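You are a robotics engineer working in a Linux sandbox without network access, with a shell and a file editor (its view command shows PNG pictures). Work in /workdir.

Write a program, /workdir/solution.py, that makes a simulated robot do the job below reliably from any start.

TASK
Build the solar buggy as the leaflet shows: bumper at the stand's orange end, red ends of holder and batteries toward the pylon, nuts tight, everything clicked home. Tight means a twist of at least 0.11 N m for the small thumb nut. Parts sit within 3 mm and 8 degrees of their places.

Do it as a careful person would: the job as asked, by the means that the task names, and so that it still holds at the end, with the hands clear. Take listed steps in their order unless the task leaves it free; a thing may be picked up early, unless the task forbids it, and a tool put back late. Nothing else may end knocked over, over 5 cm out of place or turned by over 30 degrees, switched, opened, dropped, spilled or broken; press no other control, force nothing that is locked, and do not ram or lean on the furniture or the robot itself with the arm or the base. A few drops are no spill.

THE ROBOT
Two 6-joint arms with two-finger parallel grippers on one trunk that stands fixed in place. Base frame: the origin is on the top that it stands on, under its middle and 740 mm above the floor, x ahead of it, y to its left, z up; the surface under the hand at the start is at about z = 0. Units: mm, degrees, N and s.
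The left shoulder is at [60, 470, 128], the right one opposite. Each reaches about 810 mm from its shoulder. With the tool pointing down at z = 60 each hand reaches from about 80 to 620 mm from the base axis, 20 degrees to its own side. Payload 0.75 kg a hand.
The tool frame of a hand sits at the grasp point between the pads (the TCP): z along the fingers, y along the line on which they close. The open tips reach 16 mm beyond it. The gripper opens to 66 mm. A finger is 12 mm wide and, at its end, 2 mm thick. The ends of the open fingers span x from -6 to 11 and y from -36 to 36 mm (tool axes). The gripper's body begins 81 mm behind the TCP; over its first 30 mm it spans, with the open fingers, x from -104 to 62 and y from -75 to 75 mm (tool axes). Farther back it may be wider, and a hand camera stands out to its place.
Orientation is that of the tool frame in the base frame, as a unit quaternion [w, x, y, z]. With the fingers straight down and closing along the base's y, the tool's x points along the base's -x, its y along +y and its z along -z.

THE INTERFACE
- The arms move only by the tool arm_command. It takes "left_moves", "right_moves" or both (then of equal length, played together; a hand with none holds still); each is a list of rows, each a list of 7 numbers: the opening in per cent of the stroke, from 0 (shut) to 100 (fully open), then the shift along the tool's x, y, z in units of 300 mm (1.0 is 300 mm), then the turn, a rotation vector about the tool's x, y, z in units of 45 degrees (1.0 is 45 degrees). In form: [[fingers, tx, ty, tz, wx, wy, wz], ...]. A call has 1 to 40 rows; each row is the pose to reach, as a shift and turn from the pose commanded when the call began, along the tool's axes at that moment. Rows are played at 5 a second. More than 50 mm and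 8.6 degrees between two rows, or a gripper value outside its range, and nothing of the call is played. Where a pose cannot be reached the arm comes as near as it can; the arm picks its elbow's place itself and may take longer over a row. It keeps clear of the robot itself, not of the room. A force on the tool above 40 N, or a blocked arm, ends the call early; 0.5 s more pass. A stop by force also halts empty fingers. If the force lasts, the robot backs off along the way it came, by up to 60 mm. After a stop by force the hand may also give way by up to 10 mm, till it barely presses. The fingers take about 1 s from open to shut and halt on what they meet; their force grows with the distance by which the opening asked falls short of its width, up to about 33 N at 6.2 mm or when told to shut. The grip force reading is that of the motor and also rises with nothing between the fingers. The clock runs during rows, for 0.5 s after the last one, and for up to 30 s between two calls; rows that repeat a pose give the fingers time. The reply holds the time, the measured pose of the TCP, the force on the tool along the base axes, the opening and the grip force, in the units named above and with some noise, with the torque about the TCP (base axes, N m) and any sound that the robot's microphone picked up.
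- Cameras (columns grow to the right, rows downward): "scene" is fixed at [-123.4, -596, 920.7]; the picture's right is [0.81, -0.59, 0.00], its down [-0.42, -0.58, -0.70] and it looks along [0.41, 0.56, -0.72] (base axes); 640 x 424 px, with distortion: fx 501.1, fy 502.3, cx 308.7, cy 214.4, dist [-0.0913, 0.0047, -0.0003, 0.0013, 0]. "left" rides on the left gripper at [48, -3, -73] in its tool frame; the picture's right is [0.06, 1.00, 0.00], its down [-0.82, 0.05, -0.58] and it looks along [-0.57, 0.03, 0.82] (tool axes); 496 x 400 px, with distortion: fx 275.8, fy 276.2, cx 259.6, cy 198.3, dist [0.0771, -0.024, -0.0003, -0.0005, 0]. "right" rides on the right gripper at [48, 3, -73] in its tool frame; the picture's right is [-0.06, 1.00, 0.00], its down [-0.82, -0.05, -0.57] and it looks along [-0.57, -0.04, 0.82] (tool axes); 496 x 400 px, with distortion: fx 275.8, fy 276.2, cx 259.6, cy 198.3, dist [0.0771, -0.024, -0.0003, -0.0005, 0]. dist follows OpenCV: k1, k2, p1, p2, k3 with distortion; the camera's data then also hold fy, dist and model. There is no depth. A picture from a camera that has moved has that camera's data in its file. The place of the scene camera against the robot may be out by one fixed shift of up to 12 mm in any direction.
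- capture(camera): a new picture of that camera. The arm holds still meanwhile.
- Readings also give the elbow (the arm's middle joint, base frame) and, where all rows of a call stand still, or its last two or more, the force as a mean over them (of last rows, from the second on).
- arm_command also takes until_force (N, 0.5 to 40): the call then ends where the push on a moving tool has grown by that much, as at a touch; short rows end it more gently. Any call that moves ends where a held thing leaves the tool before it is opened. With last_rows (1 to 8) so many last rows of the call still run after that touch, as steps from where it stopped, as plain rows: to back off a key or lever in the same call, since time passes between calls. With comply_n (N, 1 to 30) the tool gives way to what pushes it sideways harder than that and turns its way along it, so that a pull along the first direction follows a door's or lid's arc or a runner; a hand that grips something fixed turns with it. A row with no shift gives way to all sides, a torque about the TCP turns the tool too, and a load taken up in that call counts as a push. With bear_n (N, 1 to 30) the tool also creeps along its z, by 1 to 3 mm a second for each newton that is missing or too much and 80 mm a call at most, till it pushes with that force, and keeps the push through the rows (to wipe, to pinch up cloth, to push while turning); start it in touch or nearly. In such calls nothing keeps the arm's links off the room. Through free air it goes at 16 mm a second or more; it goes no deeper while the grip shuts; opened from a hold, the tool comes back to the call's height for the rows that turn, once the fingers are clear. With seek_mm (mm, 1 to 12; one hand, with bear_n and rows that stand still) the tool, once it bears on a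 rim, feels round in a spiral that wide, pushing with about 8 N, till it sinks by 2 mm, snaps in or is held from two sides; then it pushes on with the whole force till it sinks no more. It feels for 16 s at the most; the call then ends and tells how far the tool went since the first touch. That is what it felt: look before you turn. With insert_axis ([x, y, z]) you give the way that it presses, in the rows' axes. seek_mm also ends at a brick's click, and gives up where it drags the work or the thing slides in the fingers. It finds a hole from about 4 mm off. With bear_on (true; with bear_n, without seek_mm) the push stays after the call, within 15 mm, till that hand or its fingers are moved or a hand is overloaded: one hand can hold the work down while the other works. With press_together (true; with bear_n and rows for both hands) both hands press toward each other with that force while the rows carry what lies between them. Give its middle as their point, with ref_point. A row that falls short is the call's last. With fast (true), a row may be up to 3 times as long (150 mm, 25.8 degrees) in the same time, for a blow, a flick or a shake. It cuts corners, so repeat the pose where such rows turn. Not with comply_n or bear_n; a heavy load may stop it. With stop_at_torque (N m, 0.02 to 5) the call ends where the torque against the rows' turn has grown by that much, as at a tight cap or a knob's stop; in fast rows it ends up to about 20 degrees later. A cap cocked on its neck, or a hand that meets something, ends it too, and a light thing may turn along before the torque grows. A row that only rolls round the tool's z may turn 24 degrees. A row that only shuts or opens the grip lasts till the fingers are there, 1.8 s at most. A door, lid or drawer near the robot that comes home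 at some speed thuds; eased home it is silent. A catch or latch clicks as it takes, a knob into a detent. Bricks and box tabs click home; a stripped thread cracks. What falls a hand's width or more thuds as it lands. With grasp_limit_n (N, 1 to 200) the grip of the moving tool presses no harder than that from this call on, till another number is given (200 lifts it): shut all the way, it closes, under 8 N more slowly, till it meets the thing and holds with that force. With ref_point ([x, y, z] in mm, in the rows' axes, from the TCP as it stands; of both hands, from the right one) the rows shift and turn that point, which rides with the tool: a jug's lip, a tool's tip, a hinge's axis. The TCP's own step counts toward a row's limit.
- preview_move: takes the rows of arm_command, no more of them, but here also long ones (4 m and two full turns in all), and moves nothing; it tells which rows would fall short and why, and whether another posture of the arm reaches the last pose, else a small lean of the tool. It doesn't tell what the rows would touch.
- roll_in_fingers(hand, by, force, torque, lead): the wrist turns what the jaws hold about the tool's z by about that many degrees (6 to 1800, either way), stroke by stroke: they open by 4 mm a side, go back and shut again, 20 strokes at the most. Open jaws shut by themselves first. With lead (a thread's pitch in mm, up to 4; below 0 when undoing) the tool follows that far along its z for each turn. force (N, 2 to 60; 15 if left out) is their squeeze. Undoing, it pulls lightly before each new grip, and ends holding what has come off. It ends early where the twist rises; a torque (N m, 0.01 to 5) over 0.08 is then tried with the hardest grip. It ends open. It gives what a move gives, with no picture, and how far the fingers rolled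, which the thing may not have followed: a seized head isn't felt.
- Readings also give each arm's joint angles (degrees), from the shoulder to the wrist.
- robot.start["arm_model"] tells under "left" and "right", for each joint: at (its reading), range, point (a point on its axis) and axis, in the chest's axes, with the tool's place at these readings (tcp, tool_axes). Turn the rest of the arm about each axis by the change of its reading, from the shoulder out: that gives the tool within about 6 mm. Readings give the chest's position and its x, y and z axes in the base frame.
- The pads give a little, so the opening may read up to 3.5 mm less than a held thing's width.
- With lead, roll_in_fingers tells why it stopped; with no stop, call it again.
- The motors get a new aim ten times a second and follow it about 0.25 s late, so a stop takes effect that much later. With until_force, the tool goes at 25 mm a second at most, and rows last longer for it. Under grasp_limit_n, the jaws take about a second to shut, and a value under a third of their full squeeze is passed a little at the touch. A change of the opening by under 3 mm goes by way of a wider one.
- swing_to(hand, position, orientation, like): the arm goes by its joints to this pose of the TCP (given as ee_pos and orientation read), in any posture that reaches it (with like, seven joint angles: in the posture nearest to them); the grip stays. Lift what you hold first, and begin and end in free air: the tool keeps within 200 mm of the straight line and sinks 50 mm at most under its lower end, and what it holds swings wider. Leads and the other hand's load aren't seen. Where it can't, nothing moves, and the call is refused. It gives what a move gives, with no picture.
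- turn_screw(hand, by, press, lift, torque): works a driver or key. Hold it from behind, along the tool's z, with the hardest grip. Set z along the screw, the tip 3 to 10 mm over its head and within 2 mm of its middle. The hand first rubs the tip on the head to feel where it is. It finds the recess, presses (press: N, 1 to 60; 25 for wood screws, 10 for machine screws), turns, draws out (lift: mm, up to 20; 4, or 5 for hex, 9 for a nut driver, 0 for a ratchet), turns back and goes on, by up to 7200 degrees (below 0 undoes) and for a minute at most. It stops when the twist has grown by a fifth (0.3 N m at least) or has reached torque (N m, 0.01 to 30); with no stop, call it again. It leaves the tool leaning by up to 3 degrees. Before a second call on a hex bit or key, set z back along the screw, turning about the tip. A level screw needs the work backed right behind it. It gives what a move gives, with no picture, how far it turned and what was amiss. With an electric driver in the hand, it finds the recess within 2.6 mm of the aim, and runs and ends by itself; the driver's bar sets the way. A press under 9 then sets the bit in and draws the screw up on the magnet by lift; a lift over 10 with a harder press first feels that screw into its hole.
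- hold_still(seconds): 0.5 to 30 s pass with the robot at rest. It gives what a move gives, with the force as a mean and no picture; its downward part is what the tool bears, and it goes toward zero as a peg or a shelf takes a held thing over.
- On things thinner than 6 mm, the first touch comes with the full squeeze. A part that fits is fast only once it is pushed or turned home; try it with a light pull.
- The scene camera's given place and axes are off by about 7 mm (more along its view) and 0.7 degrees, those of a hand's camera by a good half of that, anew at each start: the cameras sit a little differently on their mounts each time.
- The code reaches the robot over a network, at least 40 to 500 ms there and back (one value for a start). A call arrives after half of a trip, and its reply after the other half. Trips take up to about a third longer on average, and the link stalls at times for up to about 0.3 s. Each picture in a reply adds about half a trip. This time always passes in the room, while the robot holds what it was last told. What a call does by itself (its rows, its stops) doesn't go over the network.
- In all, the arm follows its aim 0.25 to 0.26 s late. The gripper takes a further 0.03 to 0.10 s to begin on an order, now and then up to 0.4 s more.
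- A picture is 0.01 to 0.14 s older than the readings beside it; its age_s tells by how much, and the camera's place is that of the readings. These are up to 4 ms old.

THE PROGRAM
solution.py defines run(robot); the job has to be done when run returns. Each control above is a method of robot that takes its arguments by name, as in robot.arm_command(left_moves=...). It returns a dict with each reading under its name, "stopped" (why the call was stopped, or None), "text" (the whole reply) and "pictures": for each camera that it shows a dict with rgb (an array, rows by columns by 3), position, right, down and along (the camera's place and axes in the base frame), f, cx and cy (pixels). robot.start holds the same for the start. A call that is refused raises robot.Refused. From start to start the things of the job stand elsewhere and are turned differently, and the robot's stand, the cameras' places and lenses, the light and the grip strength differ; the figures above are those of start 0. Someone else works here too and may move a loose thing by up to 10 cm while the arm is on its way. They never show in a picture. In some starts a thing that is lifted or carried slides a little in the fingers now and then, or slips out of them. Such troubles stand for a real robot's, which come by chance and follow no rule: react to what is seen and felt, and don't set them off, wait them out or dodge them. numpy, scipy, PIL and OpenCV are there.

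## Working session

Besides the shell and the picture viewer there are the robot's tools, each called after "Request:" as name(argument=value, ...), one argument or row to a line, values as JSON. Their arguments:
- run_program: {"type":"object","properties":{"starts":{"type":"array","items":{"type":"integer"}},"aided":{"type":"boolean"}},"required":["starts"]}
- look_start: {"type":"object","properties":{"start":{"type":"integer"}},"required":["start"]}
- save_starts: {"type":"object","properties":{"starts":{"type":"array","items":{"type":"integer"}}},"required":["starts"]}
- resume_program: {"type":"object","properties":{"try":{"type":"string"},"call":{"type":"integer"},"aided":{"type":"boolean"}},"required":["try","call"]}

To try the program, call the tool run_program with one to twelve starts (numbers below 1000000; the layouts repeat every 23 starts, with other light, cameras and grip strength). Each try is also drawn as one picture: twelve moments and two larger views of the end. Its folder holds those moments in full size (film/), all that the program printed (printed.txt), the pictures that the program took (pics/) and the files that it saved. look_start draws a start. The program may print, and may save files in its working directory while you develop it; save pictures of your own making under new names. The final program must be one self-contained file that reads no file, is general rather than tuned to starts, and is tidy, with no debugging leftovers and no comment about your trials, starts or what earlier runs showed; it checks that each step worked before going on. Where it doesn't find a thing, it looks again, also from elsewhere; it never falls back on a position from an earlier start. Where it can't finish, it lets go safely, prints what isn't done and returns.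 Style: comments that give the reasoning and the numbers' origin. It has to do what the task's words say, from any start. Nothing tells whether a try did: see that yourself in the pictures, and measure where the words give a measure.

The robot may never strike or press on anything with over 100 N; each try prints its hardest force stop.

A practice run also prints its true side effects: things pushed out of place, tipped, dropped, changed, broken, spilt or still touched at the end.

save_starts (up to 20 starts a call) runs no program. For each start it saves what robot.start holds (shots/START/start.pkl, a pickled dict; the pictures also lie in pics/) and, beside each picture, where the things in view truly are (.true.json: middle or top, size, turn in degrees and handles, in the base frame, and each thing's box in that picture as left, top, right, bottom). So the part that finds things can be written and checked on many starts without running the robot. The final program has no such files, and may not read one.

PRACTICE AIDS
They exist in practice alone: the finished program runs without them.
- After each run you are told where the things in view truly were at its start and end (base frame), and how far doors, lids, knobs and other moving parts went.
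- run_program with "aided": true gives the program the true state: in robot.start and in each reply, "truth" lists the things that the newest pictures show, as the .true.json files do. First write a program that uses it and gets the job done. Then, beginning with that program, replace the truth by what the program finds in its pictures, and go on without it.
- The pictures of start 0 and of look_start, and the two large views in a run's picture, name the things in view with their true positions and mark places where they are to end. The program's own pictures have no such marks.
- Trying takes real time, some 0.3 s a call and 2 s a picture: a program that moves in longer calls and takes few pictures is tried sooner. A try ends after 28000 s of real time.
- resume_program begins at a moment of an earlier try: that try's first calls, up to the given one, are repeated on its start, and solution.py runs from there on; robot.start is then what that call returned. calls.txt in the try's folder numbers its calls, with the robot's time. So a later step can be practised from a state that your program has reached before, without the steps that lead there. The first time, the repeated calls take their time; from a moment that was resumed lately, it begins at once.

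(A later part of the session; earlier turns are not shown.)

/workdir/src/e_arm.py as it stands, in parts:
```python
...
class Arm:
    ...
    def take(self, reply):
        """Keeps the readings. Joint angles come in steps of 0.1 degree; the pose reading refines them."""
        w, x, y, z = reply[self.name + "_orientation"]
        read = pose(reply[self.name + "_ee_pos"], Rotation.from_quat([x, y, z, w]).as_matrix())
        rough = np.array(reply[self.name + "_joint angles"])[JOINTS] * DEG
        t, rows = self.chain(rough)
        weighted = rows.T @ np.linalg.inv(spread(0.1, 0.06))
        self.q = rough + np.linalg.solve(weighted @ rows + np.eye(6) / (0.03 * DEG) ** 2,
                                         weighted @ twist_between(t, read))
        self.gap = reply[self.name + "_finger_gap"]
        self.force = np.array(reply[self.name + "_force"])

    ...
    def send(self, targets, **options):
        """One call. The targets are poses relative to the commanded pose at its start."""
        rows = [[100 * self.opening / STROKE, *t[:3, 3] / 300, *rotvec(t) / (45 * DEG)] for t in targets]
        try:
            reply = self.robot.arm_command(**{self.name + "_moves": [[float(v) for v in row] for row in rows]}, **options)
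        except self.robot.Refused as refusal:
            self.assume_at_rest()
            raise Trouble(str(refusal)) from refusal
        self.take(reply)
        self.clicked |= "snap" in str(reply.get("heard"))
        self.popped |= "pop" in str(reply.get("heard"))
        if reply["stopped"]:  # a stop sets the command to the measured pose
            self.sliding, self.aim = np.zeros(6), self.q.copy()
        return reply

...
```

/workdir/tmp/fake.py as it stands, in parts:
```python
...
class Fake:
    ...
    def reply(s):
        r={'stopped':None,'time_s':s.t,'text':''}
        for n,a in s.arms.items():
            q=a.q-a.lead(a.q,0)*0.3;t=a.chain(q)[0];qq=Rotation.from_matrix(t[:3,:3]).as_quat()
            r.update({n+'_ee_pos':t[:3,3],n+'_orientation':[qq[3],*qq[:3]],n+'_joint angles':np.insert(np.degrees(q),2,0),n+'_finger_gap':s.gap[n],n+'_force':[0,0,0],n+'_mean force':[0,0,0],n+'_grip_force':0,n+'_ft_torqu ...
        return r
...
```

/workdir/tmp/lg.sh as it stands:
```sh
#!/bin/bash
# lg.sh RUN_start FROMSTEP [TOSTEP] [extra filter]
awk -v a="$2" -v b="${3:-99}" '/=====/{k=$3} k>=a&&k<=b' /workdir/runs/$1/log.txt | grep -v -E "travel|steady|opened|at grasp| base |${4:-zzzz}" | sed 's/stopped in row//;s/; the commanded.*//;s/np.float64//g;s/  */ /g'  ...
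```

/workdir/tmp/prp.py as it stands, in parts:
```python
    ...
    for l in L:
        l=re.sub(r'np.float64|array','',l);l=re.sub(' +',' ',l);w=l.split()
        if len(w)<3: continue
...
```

Request:
run_program(
  starts=[99,116,117,119,120,121,122,123,125,134],
)

```text
start 99: the program ran to its end; ended at 1894 s after 885 calls; force stops 0; side effects: none; picture: runs/041_start99/film.png
truly, at the start (base frame, mm): buggy chassis middle [444.0, 67.0, 28.0], turned -96.0 degrees; wheel axle middle [213.0, 73.0, 22.0], turned 140.0 degrees; wheel axle middle [266.0, 361.0, 22.0], turned -5.0 degrees; panel spacer middle [524.0, -203.0, 18.0], turned -175.0 degrees; panel spacer middle [363.0, -273.0, 18.0], turned 64.0 degrees; roof panel middle [465.0, -168.0, 14.0], turned -92.0 degrees; buggy motor middle [287.0, -90.0, 8.0], turned -149.0 degrees; axle keeper middle [132.0, 306.0, 5.0], turned -145.0 degrees; axle keeper middle [646.0, 338.0, 5.0], turned -110.0 degrees; bumper middle [479.0, 280.0, 7.0], turned -60.0 degrees; twin cell holder middle [376.0, 265.0, 9.0], turned -74.0 degrees; solar battery middle [394.0, 370.0, 7.0], turned 86.0 degrees; solar battery middle [509.0, 170.0, 7.0], turned -88.0 degrees; switch block middle [216.0, -39.0, 9.0], turned 7.0 degrees; small thumb nut middle [297.0, -147.0, 7.0], turned 137.0 degrees; small thumb nut middle [397.0, -232.0, 7.0], turned -32.0 degrees
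truly, at the end (base frame, mm): buggy chassis middle [335.0, 40.0, 48.0], turned -90.0 degrees; wheel axle middle [335.0, -47.0, 31.0], turned -90.0 degrees; wheel axle middle [335.0, 136.0, 31.0], turned 90.0 degrees; panel spacer middle [334.0, 84.0, 42.0], turned -160.0 degrees; roof panel middle [335.0, 41.0, 62.0], turned -91.0 degrees; axle keeper middle [335.0, -46.0, 43.0], turned 90.0 degrees; axle keeper middle [334.0, 136.0, 43.0], turned -90.0 degrees; bumper middle [335.0, -68.0, 31.0], turned 90.0 degrees; twin cell holder middle [335.0, 42.0, 33.0], turned -90.0 degrees; solar battery middle [320.0, 42.0, 34.0], turned -89.0 degrees; small thumb nut middle [335.0, 84.0, 70.0], turned 37.0 degrees; small thumb nut middle [335.0, 0.0, 70.0], turned 172.0 degrees; motor pylon middle [334.0, 108.0, 58.0], turned 91.0 degrees; saddle clip middle [334.0, 108.0, 94.0], turned 90.0 degrees; pusher propeller middle [334.0, 131.0, 92.0], turned -179.0 degrees; blue scoop middle [344.0, 426.0, 26.0], turned -90.0 degrees

start 116: the program ran to its end; ended at 2189 s after 935 calls; force stops 0; side effects: none; picture: runs/041_start116/film.png
truly, at the start (base frame, mm): buggy chassis middle [449.0, 7.0, 28.0], turned -103.0 degrees; wheel axle middle [157.0, -133.0, 22.0], turned -82.0 degrees; wheel axle middle [304.0, 239.0, 22.0], turned 166.0 degrees; panel spacer middle [477.0, -365.0, 18.0], turned 167.0 degrees; panel spacer middle [228.0, -270.0, 18.0], turned -127.0 degrees; roof panel middle [485.0, -182.0, 14.0], turned -87.0 degrees; buggy motor middle [273.0, -277.0, 8.0], turned 169.0 degrees; axle keeper middle [209.0, -41.0, 5.0], turned -32.0 degrees; axle keeper middle [598.0, 244.0, 5.0], turned -84.0 degrees; bumper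 middle [378.0, 266.0, 7.0], turned -139.0 degrees; twin cell holder middle [478.0, 184.0, 9.0], turned -87.0 degrees; solar battery middle [662.0, 306.0, 7.0], turned 37.0 degrees; solar battery middle [257.0, 59.0, 7.0], turned 113.0 degrees; switch block middle [591.0, -259.0, 9.0], turned 88.0 degrees; small thumb nut middle [287.0, -185.0, 7.0], turned 142.0 degrees; small thumb nut middle [259.0, -129.0, 7.0], turned -133.0 degrees
truly, at the end (base frame, mm): buggy chassis middle [335.0, -10.0, 48.0], turned -90.0 degrees; wheel axle middle [335.0, -97.0, 31.0], turned 90.0 degrees; wheel axle middle [335.0, 86.0, 31.0], turned 90.0 degrees; panel spacer middle [335.0, 34.0, 42.0], turned 109.0 degrees; roof panel middle [336.0, -9.0, 62.0], turned 90.0 degrees; buggy motor middle [334.0, 62.0, 92.0], turned -180.0 degrees; axle keeper middle [335.0, -96.0, 43.0], turned 90.0 degrees; axle keeper middle [335.0, 86.0, 43.0], turned -90.0 degrees; bumper middle [335.0, -118.0, 31.0], turned 91.0 degrees; twin cell holder middle [335.0, -8.0, 33.0], turned -90.0 degrees; solar battery middle [320.0, -8.0, 34.0], turned -90.0 degrees; small thumb nut middle [335.0, 34.0, 70.0], turned -31.0 degrees; small thumb nut middle [335.0, -50.0, 70.0], turned 3.0 degrees; motor pylon middle [335.0, 58.0, 58.0], turned 90.0 degrees; saddle clip middle [335.0, 58.0, 94.0], turned -90.0 degrees; pusher propeller middle [334.0, 81.0, 92.0], turned 178.0 degrees
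the keeper won't go into its place; trying again

start 117: the program ran to its end; ended at 2484 s after 1067 calls; force stops 0; side effects: turbine scoop02 tipped; turbine scoop12 tipped; turbine scoop02 was pushed out of place; turbine scoop12 was pushed out of place; turbine scoop11 was pushed out of place; picture: runs/041_start117/film.png
truly, at the start (base frame, mm): buggy chassis middle [397.0, 23.0, 28.0], turned -89.0 degrees; wheel axle middle [250.0, 204.0, 22.0], turned -55.0 degrees; wheel axle middle [84.0, 263.0, 22.0], turned 97.0 degrees; panel spacer middle [215.0, -131.0, 18.0], turned -77.0 degrees; panel spacer middle [390.0, -268.0, 18.0], turned 128.0 degrees; roof panel middle [442.0, -172.0, 14.0], turned -88.0 degrees; buggy motor middle [375.0, -184.0, 8.0], turned 177.0 degrees; axle keeper middle [85.0, 45.0, 5.0], turned -107.0 degrees; axle keeper middle [564.0, 254.0, 5.0], turned -41.0 degrees; bumper middle [367.0, 262.0, 7.0], turned -176.0 degrees; twin cell holder middle [440.0, 190.0, 9.0], turned -90.0 degrees; solar battery middle [491.0, 244.0, 7.0], turned 94.0 degrees; solar battery middle [210.0, 38.0, 7.0], turned 8.0 degrees; switch block middle [120.0, -90.0, 9.0], turned -74.0 degrees; small thumb nut middle [226.0, -181.0, 7.0], turned -36.0 degrees; motor pylon middle [331.0, -72.0, 34.0], turned -85.0 degrees
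truly, at the end (base frame, mm): buggy chassis middle [285.0, -10.0, 48.0], turned -90.0 degrees; wheel axle middle [286.0, -97.0, 31.0], turned 90.0 degrees; wheel axle middle [286.0, 86.0, 31.0], turned 90.0 degrees; roof panel middle [286.0, -8.0, 62.0], turned 90.0 degrees; buggy motor middle [285.0, 62.0, 92.0], turned 180.0 degrees; axle keeper middle [285.0, -96.0, 43.0], turned 90.0 degrees; axle keeper middle [285.0, 86.0, 43.0], turned 91.0 degrees; bumper middle [285.0, -118.0, 31.0], turned 90.0 degrees; twin cell holder middle [285.0, -8.0, 33.0], turned -90.0 degrees; solar battery middle [270.0, -8.0, 34.0], turned -90.0 degrees; switch block middle [285.0, -71.0, 33.0], turned -90.0 degrees; small thumb nut middle [285.0, -50.0, 70.0], turned 82.0 degrees; small thumb nut middle [285.0, 34.0, 70.0], turned -80.0 degrees; motor pylon middle [285.0, 58.0, 58.0], turned 90.0 degrees; saddle clip middle [285.0, 58.0, 94.0], turned -90.0 degrees; pusher propeller middle [285.0, 81.0, 92.0], turned 0.0 degrees
stopped in row 11 (left hand): the held thing left the tool; the commanded pose is now the measured one; trying again
the pylon isn't where it was; trying again
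there is no clear way for the left arm; trying again
there is no clear way for the left arm; trying again

start 119: the program ran to its end; ended at 2173 s after 991 calls; force stops 0; side effects: none; picture: runs/041_start119/film.png
truly, at the start (base frame, mm): buggy chassis middle [470.0, -26.0, 28.0], turned -83.0 degrees; wheel axle middle [289.0, 147.0, 22.0], turned -93.0 degrees; wheel axle middle [193.0, 51.0, 22.0], turned 23.0 degrees; panel spacer middle [273.0, -239.0, 18.0], turned 61.0 degrees; panel spacer middle [214.0, -74.0, 18.0], turned 158.0 degrees; roof panel middle [466.0, -216.0, 14.0], turned -88.0 degrees; buggy motor middle [303.0, -348.0, 8.0], turned -145.0 degrees; axle keeper middle [561.0, 324.0, 5.0], turned -164.0 degrees; axle keeper middle [157.0, 161.0, 5.0], turned -101.0 degrees; bumper middle [333.0, 216.0, 7.0], turned -65.0 degrees; twin cell holder middle [665.0, 190.0, 9.0], turned -8.0 degrees; solar battery middle [384.0, 58.0, 7.0], turned 134.0 degrees; solar battery middle [497.0, 364.0, 7.0], turned -90.0 degrees; switch block middle [223.0, -131.0, 9.0], turned 13.0 degrees; small thumb nut middle [375.0, -201.0, 7.0], turned 142.0 degrees; small thumb nut middle [355.0, -340.0, 7.0], turned -100.0 degrees
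truly, at the end (base frame, mm): buggy chassis middle [335.0, -60.0, 48.0], turned -90.0 degrees; wheel axle middle [335.0, 36.0, 31.0], turned 90.0 degrees; wheel axle middle [335.0, -147.0, 31.0], turned 90.0 degrees; panel spacer middle [336.0, -16.0, 42.0], turned -71.0 degrees; roof panel middle [336.0, -58.0, 62.0], turned 90.0 degrees; buggy motor middle [336.0, 11.0, 92.0], turned -180.0 degrees; axle keeper middle [335.0, 36.0, 43.0], turned -90.0 degrees; axle keeper middle [335.0, -146.0, 43.0], turned 90.0 degrees; bumper middle [335.0, -168.0, 31.0], turned -90.0 degrees; twin cell holder middle [335.0, -58.0, 33.0], turned -90.0 degrees; solar battery middle [320.0, -58.0, 34.0], turned -90.0 degrees; small thumb nut middle [335.0, -100.0, 70.0], turned 129.0 degrees; small thumb nut middle [335.0, -16.0, 70.0], turned 102.0 degrees; motor pylon middle [335.0, 8.0, 58.0], turned 90.0 degrees; saddle clip middle [335.0, 8.0, 94.0], turned -91.0 degrees; pusher propeller middle [336.0, 31.0, 92.0], turned 179.0 degrees
the axle isn't where it was; trying again

start 120: the program ran to its end; ended at 2389 s after 929 calls; force stops 0; side effects: none; picture: runs/041_start120/film.png
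truly, at the start (base frame, mm): buggy chassis middle [471.0, 47.0, 28.0], turned -85.0 degrees; wheel axle middle [235.0, 3.0, 22.0], turned 150.0 degrees; wheel axle middle [142.0, 148.0, 22.0], turned -158.0 degrees; panel spacer middle [266.0, -322.0, 18.0], turned 59.0 degrees; panel spacer middle [240.0, -230.0, 18.0], turned 174.0 degrees; roof panel middle [485.0, -138.0, 14.0], turned -90.0 degrees; buggy motor middle [389.0, -258.0, 8.0], turned 177.0 degrees; axle keeper middle [503.0, 423.0, 5.0], turned 35.0 degrees; axle keeper middle [291.0, 335.0, 5.0], turned -40.0 degrees; bumper middle [385.0, 276.0, 7.0], turned -105.0 degrees; twin cell holder middle [492.0, 230.0, 9.0], turned -103.0 degrees; solar battery middle [369.0, 212.0, 7.0], turned -152.0 degrees; solar battery middle [273.0, 246.0, 7.0], turned 74.0 degrees; switch block middle [349.0, -147.0, 9.0], turned 99.0 degrees; small thumb nut middle [378.0, -194.0, 7.0], turned -135.0 degrees; motor pylon middle [282.0, -171.0, 34.0], turned 61.0 degrees
truly, at the end (base frame, mm): buggy chassis middle [335.0, 40.0, 48.0], turned -90.0 degrees; wheel axle middle [335.0, -46.0, 31.0], turned -90.0 degrees; wheel axle middle [334.0, 136.0, 31.0], turned -90.0 degrees; panel spacer middle [335.0, 83.0, 42.0], turned -68.0 degrees; panel spacer middle [335.0, -1.0, 42.0], turned 57.0 degrees; roof panel middle [335.0, 42.0, 62.0], turned -90.0 degrees; buggy motor middle [334.0, 111.0, 92.0], turned -180.0 degrees; axle keeper middle [335.0, -46.0, 43.0], turned 90.0 degrees; axle keeper middle [335.0, 136.0, 43.0], turned -90.0 degrees; bumper middle [335.0, -68.0, 31.0], turned -90.0 degrees; twin cell holder middle [335.0, 42.0, 33.0], turned -90.0 degrees; solar battery middle [320.0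, 41.0, 34.0], turned -90.0 degrees; small thumb nut middle [335.0, 0.0, 70.0], turned 34.0 degrees; small thumb nut middle [335.0, 84.0, 70.0], turned 97.0 degrees; motor pylon middle [335.0, 108.0, 58.0], turned -89.0 degrees; saddle clip middle [335.0, 108.0, 94.0], turned 90.0 degrees
a pose is beyond the right arm's reach; trying again

start 121: the program ran to its end; ended at 2224 s after 958 calls; force stops 0; side effects: none; picture: runs/041_start121/film.png
truly, at the start (base frame, mm): buggy chassis middle [427.0, -81.0, 28.0], turned -92.0 degrees; wheel axle middle [104.0, -146.0, 22.0], turned -61.0 degrees; wheel axle middle [151.0, -10.0, 22.0], turned -85.0 degrees; panel spacer middle [224.0, -144.0, 18.0], turned 165.0 degrees; panel spacer middle [501.0, -400.0, 18.0], turned 87.0 degrees; roof panel middle [435.0, -288.0, 14.0], turned -90.0 degrees; buggy motor middle [272.0, -340.0, 8.0], turned 153.0 degrees; axle keeper middle [433.0, 307.0, 5.0], turned -143.0 degrees; axle keeper middle [346.0, 87.0, 5.0], turned -151.0 degrees; bumper middle [221.0, 128.0, 7.0], turned 22.0 degrees; twin cell holder middle [431.0, 95.0, 9.0], turned -118.0 degrees; solar battery middle [359.0, -53.0, 7.0], turned -116.0 degrees; solar battery middle [273.0, 89.0, 7.0], turned -119.0 degrees; switch block middle [149.0, -282.0, 9.0], turned -111.0 degrees; small thumb nut middle [194.0, -267.0, 7.0], turned -128.0 degrees; small thumb nut middle [196.0, -319.0, 7.0], turned 165.0 degrees
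truly, at the end (base frame, mm): buggy chassis middle [285.0, -110.0, 48.0], turned -90.0 degrees; wheel axle middle [285.0, -196.0, 31.0], turned -90.0 degrees; wheel axle middle [284.0, -14.0, 31.0], turned 90.0 degrees; panel spacer middle [284.0, -66.0, 42.0], turned -152.0 degrees; roof panel middle [285.0, -108.0, 62.0], turned -90.0 degrees; buggy motor middle [284.0, -39.0, 92.0], turned -180.0 degrees; axle keeper middle [285.0, -14.0, 43.0], turned 91.0 degrees; axle keeper middle [285.0, -196.0, 43.0], turned -90.0 degrees; bumper middle [285.0, -218.0, 31.0], turned 90.0 degrees; twin cell holder middle [285.0, -108.0, 33.0], turned -90.0 degrees; solar battery middle [270.0, -109.0, 34.0], turned -90.0 degrees; switch block middle [285.0, -171.0, 33.0], turned -90.0 degrees; small thumb nut middle [285.0, -150.0, 70.0], turned 98.0 degrees; small thumb nut middle [285.0, -66.0, 70.0], turned 32.0 degrees; motor pylon middle [285.0, -42.0, 58.0], turned -90.0 degrees; saddle clip middle [285.0, -42.0, 94.0], turned -90.0 degrees

start 122: the program ran to its end; ended at 2310 s after 1037 calls; force stops 0; side effects: none; picture: runs/041_start122/film.png
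truly, at the start (base frame, mm): buggy chassis middle [444.0, 67.0, 28.0], turned -96.0 degrees; wheel axle middle [213.0, 73.0, 22.0], turned 140.0 degrees; wheel axle middle [266.0, 361.0, 22.0], turned -5.0 degrees; panel spacer middle [524.0, -203.0, 18.0], turned -175.0 degrees; panel spacer middle [362.0, -274.0, 18.0], turned 64.0 degrees; roof panel middle [465.0, -169.0, 14.0], turned -92.0 degrees; buggy motor middle [287.0, -90.0, 8.0], turned -149.0 degrees; axle keeper middle [132.0, 306.0, 5.0], turned -145.0 degrees; axle keeper middle [646.0, 338.0, 5.0], turned -110.0 degrees; bumper middle [479.0, 279.0, 7.0], turned -60.0 degrees; twin cell holder middle [376.0, 265.0, 9.0], turned -74.0 degrees; solar battery middle [394.0, 370.0, 7.0], turned 86.0 degrees; solar battery middle [509.0, 170.0, 7.0], turned -88.0 degrees; switch block middle [216.0, -39.0, 9.0], turned 7.0 degrees; small thumb nut middle [296.0, -147.0, 7.0], turned 137.0 degrees; small thumb nut middle [397.0, -232.0, 7.0], turned -32.0 degrees
truly, at the end (base frame, mm): buggy chassis middle [335.0, 40.0, 48.0], turned -90.0 degrees; wheel axle middle [334.0, -47.0, 31.0], turned -90.0 degrees; wheel axle middle [334.0, 136.0, 31.0], turned 90.0 degrees; roof panel middle [334.0, 42.0, 62.0], turned -90.0 degrees; buggy motor middle [335.0, 111.0, 92.0], turned 180.0 degrees; axle keeper middle [335.0, -46.0, 43.0], turned 90.0 degrees; axle keeper middle [335.0, 136.0, 43.0], turned -90.0 degrees; bumper middle [335.0, -68.0, 31.0], turned -90.0 degrees; twin cell holder middle [335.0, 42.0, 33.0], turned -90.0 degrees; solar battery middle [320.0, 42.0, 34.0], turned -90.0 degrees; small thumb nut middle [335.0, 84.0, 70.0], turned -88.0 degrees; small thumb nut middle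 [335.0, 0.0, 70.0], turned 157.0 degrees; motor pylon middle [335.0, 108.0, 58.0], turned 90.0 degrees; saddle clip middle [335.0, 108.0, 94.0], turned 90.0 degrees; pusher propeller middle [335.0, 131.0, 92.0], turned 180.0 degrees; blue scoop middle [344.0, 426.0, 26.0], turned -90.0 degrees

start 123: the program ran to its end; ended at 2363 s after 915 calls; force stops 0; side effects: none; picture: runs/041_start123/film.png
truly, at the start (base frame, mm): buggy chassis middle [438.0, -101.0, 28.0], turned -95.0 degrees; wheel axle middle [180.0, -164.0, 22.0], turned 49.0 degrees; wheel axle middle [233.0, 47.0, 22.0], turned -27.0 degrees; panel spacer middle [332.0, -150.0, 18.0], turned 46.0 degrees; panel spacer middle [235.0, -301.0, 18.0], turned 177.0 degrees; roof panel middle [443.0, -295.0, 14.0], turned -96.0 degrees; buggy motor middle [367.0, -293.0, 8.0], turned 151.0 degrees; axle keeper middle [113.0, 111.0, 5.0], turned 5.0 degrees; axle keeper middle [78.0, -92.0, 5.0], turned 137.0 degrees; bumper middle [239.0, 145.0, 7.0], turned -157.0 degrees; twin cell holder middle [367.0, 98.0, 9.0], turned -96.0 degrees; solar battery middle [420.0, 260.0, 7.0], turned -7.0 degrees; solar battery middle [529.0, 210.0, 7.0], turned -152.0 degrees; switch block middle [210.0, -437.0, 9.0], turned -131.0 degrees; small thumb nut middle [283.0, -295.0, 7.0], turned -146.0 degrees; small thumb nut middle [300.0, -463.0, 7.0], turned -172.0 degrees
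truly, at the end (base frame, mm): buggy chassis middle [285.0, -110.0, 48.0], turned -90.0 degrees; wheel axle middle [286.0, -197.0, 31.0], turned -90.0 degrees; wheel axle middle [285.0, -14.0, 31.0], turned -90.0 degrees; panel spacer middle [285.0, -66.0, 42.0], turned 153.0 degrees; panel spacer middle [285.0, -150.0, 42.0], turned 172.0 degrees; roof panel middle [285.0, -108.0, 62.0], turned 90.0 degrees; buggy motor middle [284.0, -39.0, 92.0], turned 180.0 degrees; axle keeper middle [285.0, -14.0, 43.0], turned -91.0 degrees; axle keeper middle [285.0, -196.0, 43.0], turned 90.0 degrees; bumper middle [285.0, -218.0, 31.0], turned -90.0 degrees; twin cell holder middle [285.0, -108.0, 33.0], turned -90.0 degrees; solar battery middle [270.0, -108.0, 34.0], turned -89.0 degrees; switch block middle [285.0, -171.0, 33.0], turned -90.0 degrees; small thumb nut middle [285.0, -150.0, 70.0], turned -72.0 degrees; small thumb nut middle [285.0, -66.0, 70.0], turned 19.0 degrees; motor pylon middle [285.0, -42.0, 58.0], turned -90.0 degrees
the keeper isn't where it was; trying again

start 125: the program ran to its end; ended at 1990 s after 905 calls; force stops 0; side effects: none; picture: runs/041_start125/film.png
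truly, at the start (base frame, mm): buggy chassis middle [383.0, 55.0, 28.0], turned -98.0 degrees; wheel axle middle [203.0, -21.0, 22.0], turned -145.0 degrees; wheel axle middle [138.0, 85.0, 22.0], turned 84.0 degrees; panel spacer middle [204.0, -110.0, 18.0], turned -27.0 degrees; panel spacer middle [521.0, -300.0, 18.0], turned -156.0 degrees; roof panel middle [441.0, -153.0, 14.0], turned -94.0 degrees; buggy motor middle [373.0, -225.0, 8.0], turned 150.0 degrees; axle keeper middle [246.0, 333.0, 5.0], turned 127.0 degrees; axle keeper middle [188.0, 182.0, 5.0], turned 152.0 degrees; bumper middle [267.0, 252.0, 7.0], turned 86.0 degrees; twin cell holder middle [393.0, 245.0, 9.0], turned -67.0 degrees; solar battery middle [467.0, 131.0, 7.0], turned 107.0 degrees; solar battery middle [323.0, 228.0, 7.0], turned 96.0 degrees; switch block middle [411.0, -386.0, 9.0], turned -125.0 degrees; small thumb nut middle [246.0, -151.0, 7.0], turned -166.0 degrees; small thumb nut middle [241.0, -250.0, 7.0], turned 51.0 degrees
truly, at the end (base frame, mm): buggy chassis middle [285.0, 40.0, 48.0], turned -90.0 degrees; wheel axle middle [285.0, -46.0, 31.0], turned 90.0 degrees; wheel axle middle [285.0, 136.0, 31.0], turned 90.0 degrees; panel spacer middle [285.0, 83.0, 42.0], turned -55.0 degrees; roof panel middle [285.0, 42.0, 62.0], turned -90.0 degrees; buggy motor middle [285.0, 112.0, 92.0], turned -180.0 degrees; axle keeper middle [285.0, 136.0, 43.0], turned 90.0 degrees; axle keeper middle [285.0, -46.0, 43.0], turned 90.0 degrees; bumper middle [285.0, -68.0, 31.0], turned 90.0 degrees; twin cell holder middle [285.0, 42.0, 33.0], turned -90.0 degrees; solar battery middle [270.0, 42.0, 34.0], turned -91.0 degrees; small thumb nut middle [285.0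, 0.0, 70.0], turned 0.0 degrees; small thumb nut middle [285.0, 84.0, 70.0], turned 70.0 degrees; motor pylon middle [285.0, 108.0, 58.0], turned 90.0 degrees; saddle clip middle [285.0, 108.0, 94.0], turned 90.0 degrees; pusher propeller middle [285.0, 131.0, 92.0], turned 0.0 degrees
stopped in row 5 (right hand): the held thing left the tool; the commanded pose is now the measured one; trying again

start 134: the program ran to its end; ended at 2115 s after 961 calls; force stops 0; side effects: none; picture: runs/041_start134/film.png
truly, at the start (base frame, mm): buggy chassis middle [455.0, 40.0, 28.0], turned -90.0 degrees; wheel axle middle [209.0, 14.0, 22.0], turned 171.0 degrees; wheel axle middle [260.0, 281.0, 22.0], turned 121.0 degrees; panel spacer middle [392.0, 89.0, 18.0], turned 138.0 degrees; panel spacer middle [311.0, -273.0, 18.0], turned 55.0 degrees; roof panel middle [483.0, -144.0, 14.0], turned -88.0 degrees; buggy motor middle [442.0, -239.0, 8.0], turned 153.0 degrees; axle keeper middle [391.0, 279.0, 5.0], turned 12.0 degrees; axle keeper middle [214.0, 115.0, 5.0], turned 76.0 degrees; bumper middle [267.0, 390.0, 7.0], turned 147.0 degrees; twin cell holder middle [482.0, 210.0, 9.0], turned -106.0 degrees; solar battery middle [409.0, 199.0, 7.0], turned -174.0 degrees; solar battery middle [519.0, 416.0, 7.0], turned 17.0 degrees; switch block middle [384.0, -195.0, 9.0], turned 57.0 degrees; small thumb nut middle [221.0, -91.0, 7.0], turned -60.0 degrees; small thumb nut middle [150.0, -270.0, 7.0], turned 125.0 degrees
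truly, at the end (base frame, mm): buggy chassis middle [335.0, 40.0, 48.0], turned -90.0 degrees; wheel axle middle [336.0, -47.0, 31.0], turned -90.0 degrees; wheel axle middle [335.0, 135.0, 31.0], turned 90.0 degrees; panel spacer middle [335.0, 0.0, 42.0], turned -64.0 degrees; roof panel middle [335.0, 41.0, 62.0], turned -90.0 degrees; buggy motor middle [335.0, 111.0, 92.0], turned -180.0 degrees; axle keeper middle [335.0, 136.0, 43.0], turned 90.0 degrees; axle keeper middle [335.0, -46.0, 43.0], turned -90.0 degrees; twin cell holder middle [335.0, 42.0, 33.0], turned -90.0 degrees; solar battery middle [320.0, 41.0, 34.0], turned -90.0 degrees; small thumb nut middle [335.0, 0.0, 70.0], turned -148.0 degrees; small thumb nut middle [335.0, 84.0, 70.0], turned -24.0 degrees; motor pylon middle [335.0, 108.0, 58.0], turned -90.0 degrees; saddle clip middle [335.0, 108.0, 94.0], turned 90.0 degrees; pusher propeller middle [335.0, 131.0, 92.0], turned -180.0 degrees; blue scoop middle [344.0, 426.0, 26.0], turned -90.0 degrees
the pylon isn't where it was; trying again
```

```bash
cd /workdir/tmp; for s in 99 116 117 119 120 121 122 123 125 134; do grep -c DONE ../runs/041_start$s/log.txt; done | tr '\n' ' '; W=170 ./lg.sh 041_start117 0 5 "hover|off |seated|moved|candidate" | head -80; ls ../runs/041_start117/film
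```

```text
1 1 1 1 1 1 1 1 1 1 50 ring battery 0.19
50 chart [('chassis', 401, 24), ('axle', 252, 205), ('axle', 85, 264), ('panel', 447, -170), ('propeller', 465, -386), ('keeper', 568, 257), ('keeper', 88, 45), ('holder'
50 ===== 0 chassis t 87 real 279
50 plan chassis left seat 3.25 [401.24 23.92] [288.68 -9.31] 66 66 [0. 0.] [ 1. 0. 19.]
59 shut 57.30 58 [-0.52 -0.82 -1.42]
61 in hand [0.73 0.73 0.73 0.24 0.27] 1323 [0.07 0.07 0.17] [ 0.06 -0.16 0.02]
71 in [ 0.15 -2.06 3.56] [ 4.1 -5.2 12.7] 57.30 False
79 borne [-0.64 -3.7 6.67] [ 4.2 -8.2 7.6] 57.30 False
80 sought [ 1.06 -6.46 3.35] [ 1.3 -5.3 17.1] 57.30 False
84 SLID [0.72] 1329 [-0.16 0.01 0.18] [ 0.08 0.84 -0.01]
91 ! 11 (left hand): the held thing left the tool
91 TROUBLE 11 (left hand): the held thing left the tool
156 search chassis 0.68 (array([283., 406., 28.]), 0, True)
156 plan chassis left seat 9.14 [282.99 406.38] [288.68 -9.31] 61.80 66 [10. 10.] [-28.58 0. 18.16]
165 shut 57.60 58 [ 0.85 -1.19 0.91]
167 in hand [0.66 0.67 0.67 0.28 0.24] 1113 [ 0.92 0.12 -0.58] [ 0.78 -2.62 0.6 ]
186 in [-0.28 -0.94 1.89] [ 1.8 -1.7 11.2] 57.60 False
203 press 7 [-0.3 -2. 13.7] False
203 tips [-1.61 0.52 -0.72] [-0.3 -2. 13.7] False
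207 ===== 1 axle t 481 real 736
207 plan pylon right 0.00 12.23 [334.83 -71.26] [150. 120.] 40 40 [10. 10.] [ 3.55 0. 62.63]
211 TROUBLE the pylon isn't where it was [335.26 -78.21 119.18]
228 search pylon 0.69 (array([364., -66., 13.]), 88, True)
228 plan pylon right 0.00 35.15 [330.71 -71.44] [130. 160.] 25.20 25.20 [28. 60.] [ 0. 6.86 28.12]
236 shut 12.90 13.20 [0.61 0.72 1.13]
238 in hand [0.7 0.69 0.7 0.73 0.62] 87 [ 0.02 0.01 -0.1 ] [0.17 0.73 0.11]
238 carry [ 57. 102. 72. 55. 51. 50. 49.] 48.88
244 put down [-5.66 -1.94 -2.56]
247 plan axle left seat 11.90 [251.95 205.39] [289.29 -95.59] 24 20 [20. 20.] [ 0. -7.49 31.65]
259 shut 10.50 12 [ 0.09 -0.47 0.64]
261 in hand [0.63 0.63 0.63 0.25 0.23] 254 [ 0.13 0.17 -0.1 ] [ 0. 0.49 -0.05]
261 carry [ 53. 57. 64. 67. 65. 110. 86.] 77.70
270 in [-0.74 0.5 4.01] [ 4.2 -17.4 -0.6] 10.50 False
275 ===== 2 axle t 651 real 930
275 plan axle left seat 3.81 [ 85.02 264.24] [288.48 87.5 ] 24 17.60 [0. 0.] [ 0. 3.6 34.6]
285 shut 10.50 12 [-0.06 -0.72 0.63]
287 in hand [0.62 0.62 0.62 0.37 0.25] 156 [ 0.5 0.03 -0.16] [-0.06 -0.37 0.02]
287 carry [57. 54. 54. 54. 54. 55. 83.] 80.49
297 in [-1.22 -0.85 6.88] [ 0.2 -0.1 1.3] 10.50 False
302 ===== 3 keeper t 711 real 999
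302 plan keeper right seat 1.91 [87.62 44.58] [289.46 -95.23] 29.60 36 [0. 0.] [ 0. -3.6 17. ]
311 shut 23.00 24 [ 0.75 -0.52 0.14]
313 in hand [0.84 0.85 0.84 0.52 0.43] 72 [0.31 0.03 0.31] [-0.11 -0.06 0.07]
313 carry [37. 37. 37. 39. 79. 81. 86.] 85.57
319 in [0.56 0.74 1.66] [1.5 0.9 3.4] 23.00 False
321 ! snap 
321 press 14 [ 0.6 0.7 15.7] True
321 pressed [0.62 0.86 0.13] [ 0.6 0.7 15.7] 23.00 True
325 ===== 4 keeper t 766 real 1064
325 plan keeper left seat 2.92 [567.83 256.69] [287.67 87.31] 36 36 [10. 10.] [ 0. 1.29 18.43]
333 shut 23.00 24 [-0.15 1.8 -3.06]
335 in hand [0.86 0.86 0.86 0.52 0.47] 83 [0.16 0.06 0.27] [-0.57 -0.76 0.04]
335 TROUBLE there is no clear way for the left arm [567.27 253.53 41.66]
336 TROUBLE there is no clear way for the left arm [567. 252.85 53.12]
343 put down [ 0.29 -1.88 -1.62]
362 search keeper 0.93 (array([273., 279., 5.]), 0, True)
362 plan keeper left seat 1.01 [273.15 279.02] [287.67 87.31] 36 36 [0. 0.] [ 0. 3.6 17. ]
372 shut 23.00 24 [-0.72 0.22 -0.55]
374 in hand [0.86 0.87 0.87 0.65 0.49] 106 [ 0.82 0.11 -0.48] [ 0.04 -0.58 0.05]
374 carry [40. 37. 37. 37. 49. 73. 85.] 85.43
390 in [-0.19 -0.43 1.58] [ 0.5 -0.2 4.7] 23.00 False
391 ! snap 
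391 pressed [ 0.26 -0.37 0.78] [ 2.7 -2. 6.1] 23.00 True
395 ===== 5 bumper t 949 real 1284
395 plan bumper left 0.00 26.32 [369.58 264.12] [430. 40.] 66.00 66.00 [0. 0.] [ 3.6 0. 19. ]
403 shut 55.40 56 [-0.15 -0.92 1.15]
405 in hand [0.87 0.87 0.87 0.87 0.88] 126 [-0.36 0.08 -0.25] [-0.45 -1.7 -0.2 ]
405 carry [38. 38. 38. 38. 38. 38. 39.] 39.50
410 put down [-0.75 0.49 -3.23]
413 plan bumper right seat 14.84 [429.59 39.02] [ 289.7 -117.04] 66.00 59.80 [20. 20.] [10.17 0. 20.92]
423 shut 55.40 56 [ 1.37 -0.31 -0.67]
425 in hand [0.78 0.78 0.83 0.87 0.86] 65 [ 0.21 -0.04 -0.29] [-0.82 -3.21 -0.35]
425 carry [45. 51. 52. 49. 56. 88. 85.] 79.44
435 in [ 0.06 -0.29 3.89] [1.3 0.9 3.6] 55.40 False
436 ! snap 
436 pressed [ 0.06 -0.4 0.88] [ 1.8 -1.7 8.4] 55.40 True
00_0s.png
01_50s.png
02_139s.png
03_237s.png
04_384s.png
05_596s.png
06_916s.png
07_1128s.png
08_1393s.png
09_1716s.png
10_2110s.png
11_2484s.png
```

View /workdir/runs/041_start117/film.png

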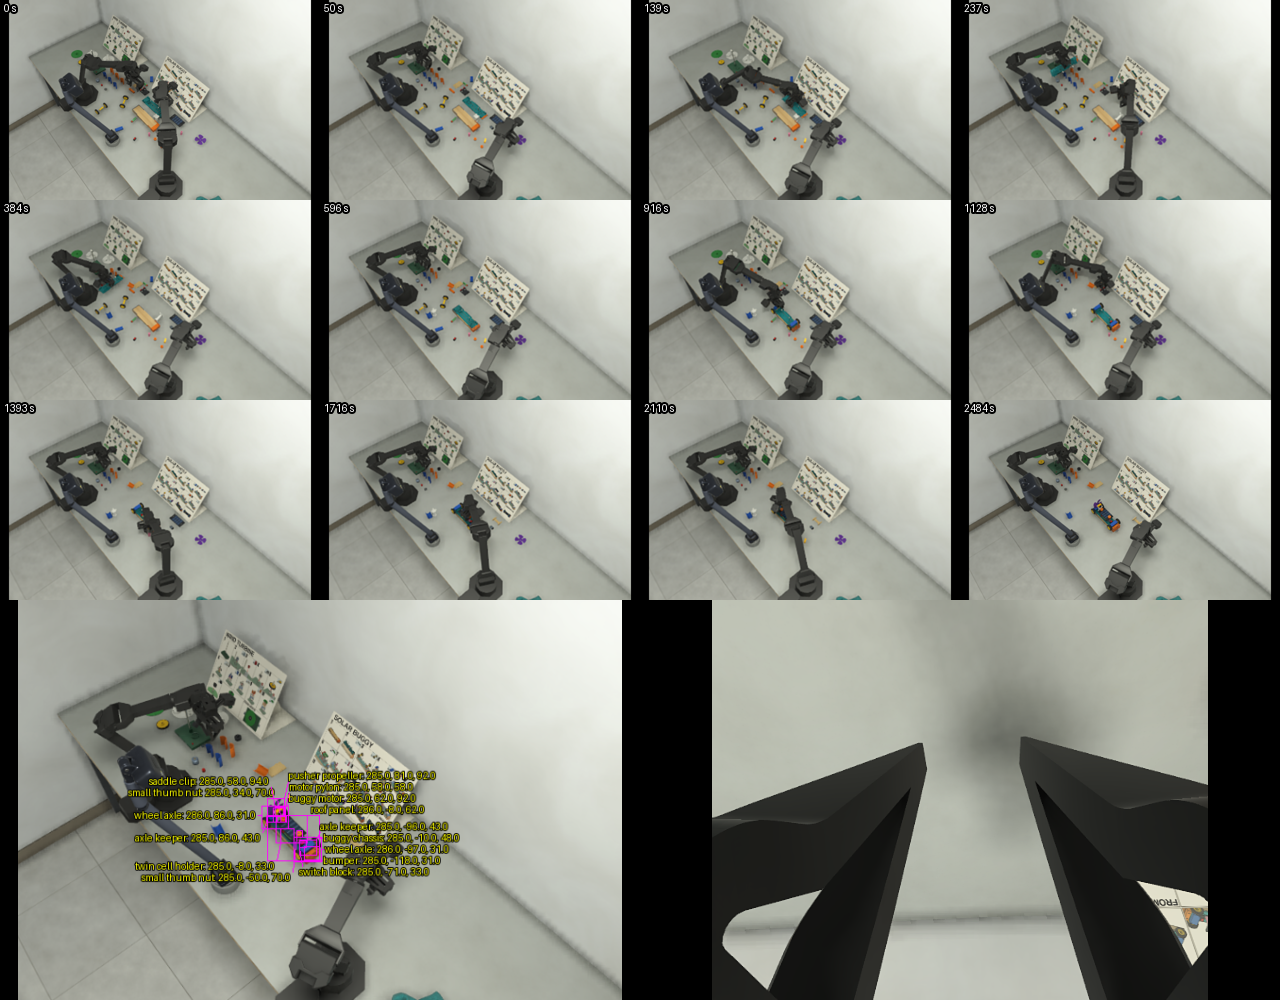

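```bash
cd /workdir/tmp; awk '$1>=61 && $1<=160' ../runs/041_start117/log.txt | grep -v candidate | sed 's/stopped in row//;s/; the commanded.*//;s/np.float64//g;s/  */ /g' | cut -c1-150 | head -40;  awk '/^#/{n=substr($1,2)+0} n>=69&&n<=97' ../runs/041_start117/raw.txt | grep -E "^#|left_ee|left_force|left_finger|left_grip|stopped|heard|went" | cut -c1-220 | paste -s -d' ' | sed 's/ #/\n#/g; s/left_//g; s/the commanded pose is now the measured one//; s/arm_command//g; s/finger_gap/gap/g; s/grip_force/gf/g; s/.insert_axis[^]]*]//g' | cut -c1-250
```

```text
61 in hand [0.73 0.73 0.73 0.24 0.27] 1323 [0.07 0.07 0.17] [ 0.06 -0.16 0.02]
61 travel 3 -0.10
66 steady
66 base 0.91 111 [1.42 0.54 0.49] [-0.03 0.59 0.37]
70 off [ 0.34 -0.06 11.08] [-0.02 0.07 0.07]
71 in [ 0.15 -2.06 3.56] [ 4.1 -5.2 12.7] 57.30 False
79 borne [-0.64 -3.7 6.67] [ 4.2 -8.2 7.6] 57.30 False
80 sought [ 1.06 -6.46 3.35] [ 1.3 -5.3 17.1] 57.30 False
81 moved [ 0.93 -9.94 3.86] [ 2.6 -7. 6.6] False
84 SLID [0.72] 1329 [-0.16 0.01 0.18] [ 0.08 0.84 -0.01]
84 base 0.87 67 [1.15 0.77 0.45] [-0.11 0.45 0.32]
91 ! 11 (left hand): the held thing left the tool
91 TROUBLE 11 (left hand): the held thing left the tool
92 travel 1 -0.10
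93 travel 1 -0.10
95 travel 1 -0.10
97 travel 1 -0.10
99 travel 1 -0.10
101 travel 1 -0.10
102 travel 1 -0.10
104 travel 1 -0.10
106 travel 1 -0.10
108 travel 1 -0.10
110 travel 1 -0.10
112 travel 1 -0.10
114 travel 1 -0.10
116 travel 1 -0.10
118 travel 1 -0.10
120 travel 1 -0.10
122 travel 1 -0.10
124 travel 1 -0.10
125 travel 1 -0.10
127 travel 1 -0.10
129 travel 1 -0.10
131 travel 1 -0.10
133 travel 1 -0.10
135 travel 1 -0.10
137 travel 1 -0.10
139 travel 1 -0.10
141 travel 1 -0.10
#69  {} [('moves', 11, [0.0, -0.001, 0.001, 0.034, 0.003, 0.003, -0.0])] ee_pos: [285.7, -13.1, 51.1] force: [1.2, -1.2, 1.7] gap: 57.3 gf: 27.6
#71  {} [('moves', 10, [0.0, -0.0, -0.001, 0.037, 0.0, -0.002, -0.002])] ee_pos: [285.4, -15.0, 43.6] force: [4.1, -5.2, 12.7] gap: 57.3 gf: 28.0
#72  {} [('moves', 11, [0.0, 0.0, 0.0, -0.022, 0.0, -0.0, 0.0])] ee_pos: [285.6, -13.0, 44.7] force: [0.2, 4.7, 2.3] gap: 57.3 gf: 27.3
#73  {} [('moves', 11, [0.0, -0.0, -0.001, -0.006, -0.001, -0.004, -0.002])] ee_pos: [288.6, -11.5, 46.1] force: [1.3, -0.3, 5.6] gap: 57.3 gf: 27.1
#74  {} [('moves', 11, [0.0, -0.005, -0.01, -0.001, 0.005, -0.0, 0.002])] ee_pos: [282.6, -13.2, 46.4] force: [1.8, -1.7, 7.3] gap: 57.3 gf: 27.3
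#75  {} [('moves', 11, [0.0, 0.001, 0.005, -0.0, -0.005, 0.0, -0.001])] ee_pos: [283.4, -14.0, 46.4] force: [0.3, 2.5, 5.3] gap: 57.3 gf: 27.9
#76  {} [('moves', 11, [0.0, 0.002, 0.003, -0.0, 0.0, -0.001, -0.001])] ee_pos: [285.4, -14.0, 45.6] force: [4.0, -5.2, 4.6] gap: 57.3 gf: 27.2
#77  {} [('moves', 11, [0.0, 0.002, -0.001, -0.002, 0.001, 0.005, -0.003])] ee_pos: [284.0, -13.3, 46.8] force: [1.4, -1.5, 2.4] gap: 57.3 gf: 27.8
#78  {} [('moves', 2, [0.0, -0.006, 0.006, -0.035, -0.015, -0.022, -0.0])] ee_pos: [283.5, -13.2, 46.9] force: [-0.7, 2.8, -1.5] gap: 57.3 gf: 27.4
#79  {'bear_n': 6, } [('moves', 12, [0.0, 0.0, 0.0, 0.0, 0.0, 0.0, 0.0])] ee_pos: [284.7, -16.7, 46.7] force: [4.2, -8.2, 7.6] gap: 57.3 gf: 27.3
#80  {'bear_n': 9, , 'seek_mm': 3} [('moves', 12, [0.0, 0.0, 0.0, 0.0, 0.0, 0.0, 0.0])] ee_pos: [286.3, -19.5, 43.3] force: [1.3, -5.3, 17.1] gap: 57.3 gf: 27.4 the left tool went since the first touch: [1.5, -2.8, -3.1]
#81  {} [('moves', 6, [0.0, -0.028, 0.006, -0.057, -0.029, -0.061, 0.004])] ee_pos: [286.2, -23.0, 43.8] force: [2.6, -7.0, 6.6] gap: 57.3 gf: 27.6
#82  {} [('moves', 10, [0.0, 0.013, 0.004, -0.175, -0.024, -0.014, 0.005])] ee_pos: [286.9, -14.9, 79.1] force: [-0.8, -1.0, -4.2] gap: 57.3 gf: 28.4
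#83  {} [('moves', 6, [0.0, -0.012, -0.173, -0.026, -0.008, -0.011, 0.006])] ee_pos: [238.4, -14.2, 87.9] force: [4.7, -12.1, -0.8] gap: 57.3 gf: 27.6
#85  {} [('moves', 6, [0.0, 0.014, 0.17, 0.051, 0.015, 0.022, 0.001])] ee_pos: [286.9, -16.2, 93.7] force: [-4.8, 10.3, -3.1] gap: 57.3 gf: 27.0
#86  {} [('moves', 11, [0.0, 0.026, -0.021, 0.117, 0.05, 0.061, -0.021])] ee_pos: [289.4, -13.7, 74.2] force: [3.2, -5.6, 17.5] gap: 57.5 gf: 28.3
#87  {} [('moves', 11, [0.0, 0.011, -0.015, 0.08, 0.027, 0.033, -0.005])] ee_pos: [288.8, -13.4, 68.3] force: [3.0, -2.8, 28.3] gap: 58.0 gf: 27.6
#88  {} [('moves', 11, [0.0, 0.011, -0.013, 0.06, 0.031, 0.039, 0.001])] ee_pos: [281.3, -10.6, 36.6] force: [4.0, -8.2, 18.6] gap: 51.3 gf: 26.9
#89  {} [('moves', 11, [0.0, 0.001, 0.01, -0.032, -0.016, -0.009, -0.001])] ee_pos: [280.4, -10.1, 37.1] force: [4.6, -11.5, 13.0] gap: 50.8 gf: 26.2
#90  {} [('moves', 11, [0.0, -0.0, 0.01, -0.022, -0.012, -0.015, -0.002])] ee_pos: [280.6, -9.8, 37.5] force: [1.6, -6.7, 1.7] gap: 50.3 gf: 24.4
#91  {} [('moves', 11, [0.0, 0.0, 0.008, -0.021, -0.011, -0.008, -0.001])] ee_pos: [285.2, -6.0, 40.9] force: [-1.2, 3.4, -2.4] gap: 3.9 gf: 27.5 stopped in row 11 (left hand): the held thing left the tool; 
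#92  {} [('moves', 9, [0.0, -0.01, 0.006, -0.21, -0.029, -0.053, -0.0])] ee_pos: [286.1, -8.9, 86.4] force: [-1.6, 0.7, -4.9] gap: 3.7 gf: 28.1
#93  {} [('moves', 17, [0.0, 1.344, -0.216, -0.499, -0.02, 0.03, -1.983])] ee_pos: [248.0, 400.9, 241.7] force: [4.9, -1.8, 1.3] gap: 3.7 gf: 27.9
#94  {} [('right_moves', 24, [100.0, -0.409, 1.144, 0.25, -0.65, -0.11, -3.251])] ee_pos: [247.0, 401.3, 241.3] force: [3.8, -2.4, -0.3] gap: 3.7 gf: 28.7
#96  {} [('right_moves', 11, [100.0, -0.467, 0.011, 0.098, 0.02, 1.002, 0.036])] ee_pos: [246.6, 401.5, 241.1] force: [2.5, -1.4, -0.1] gap: 3.7 gf: 28.0
```

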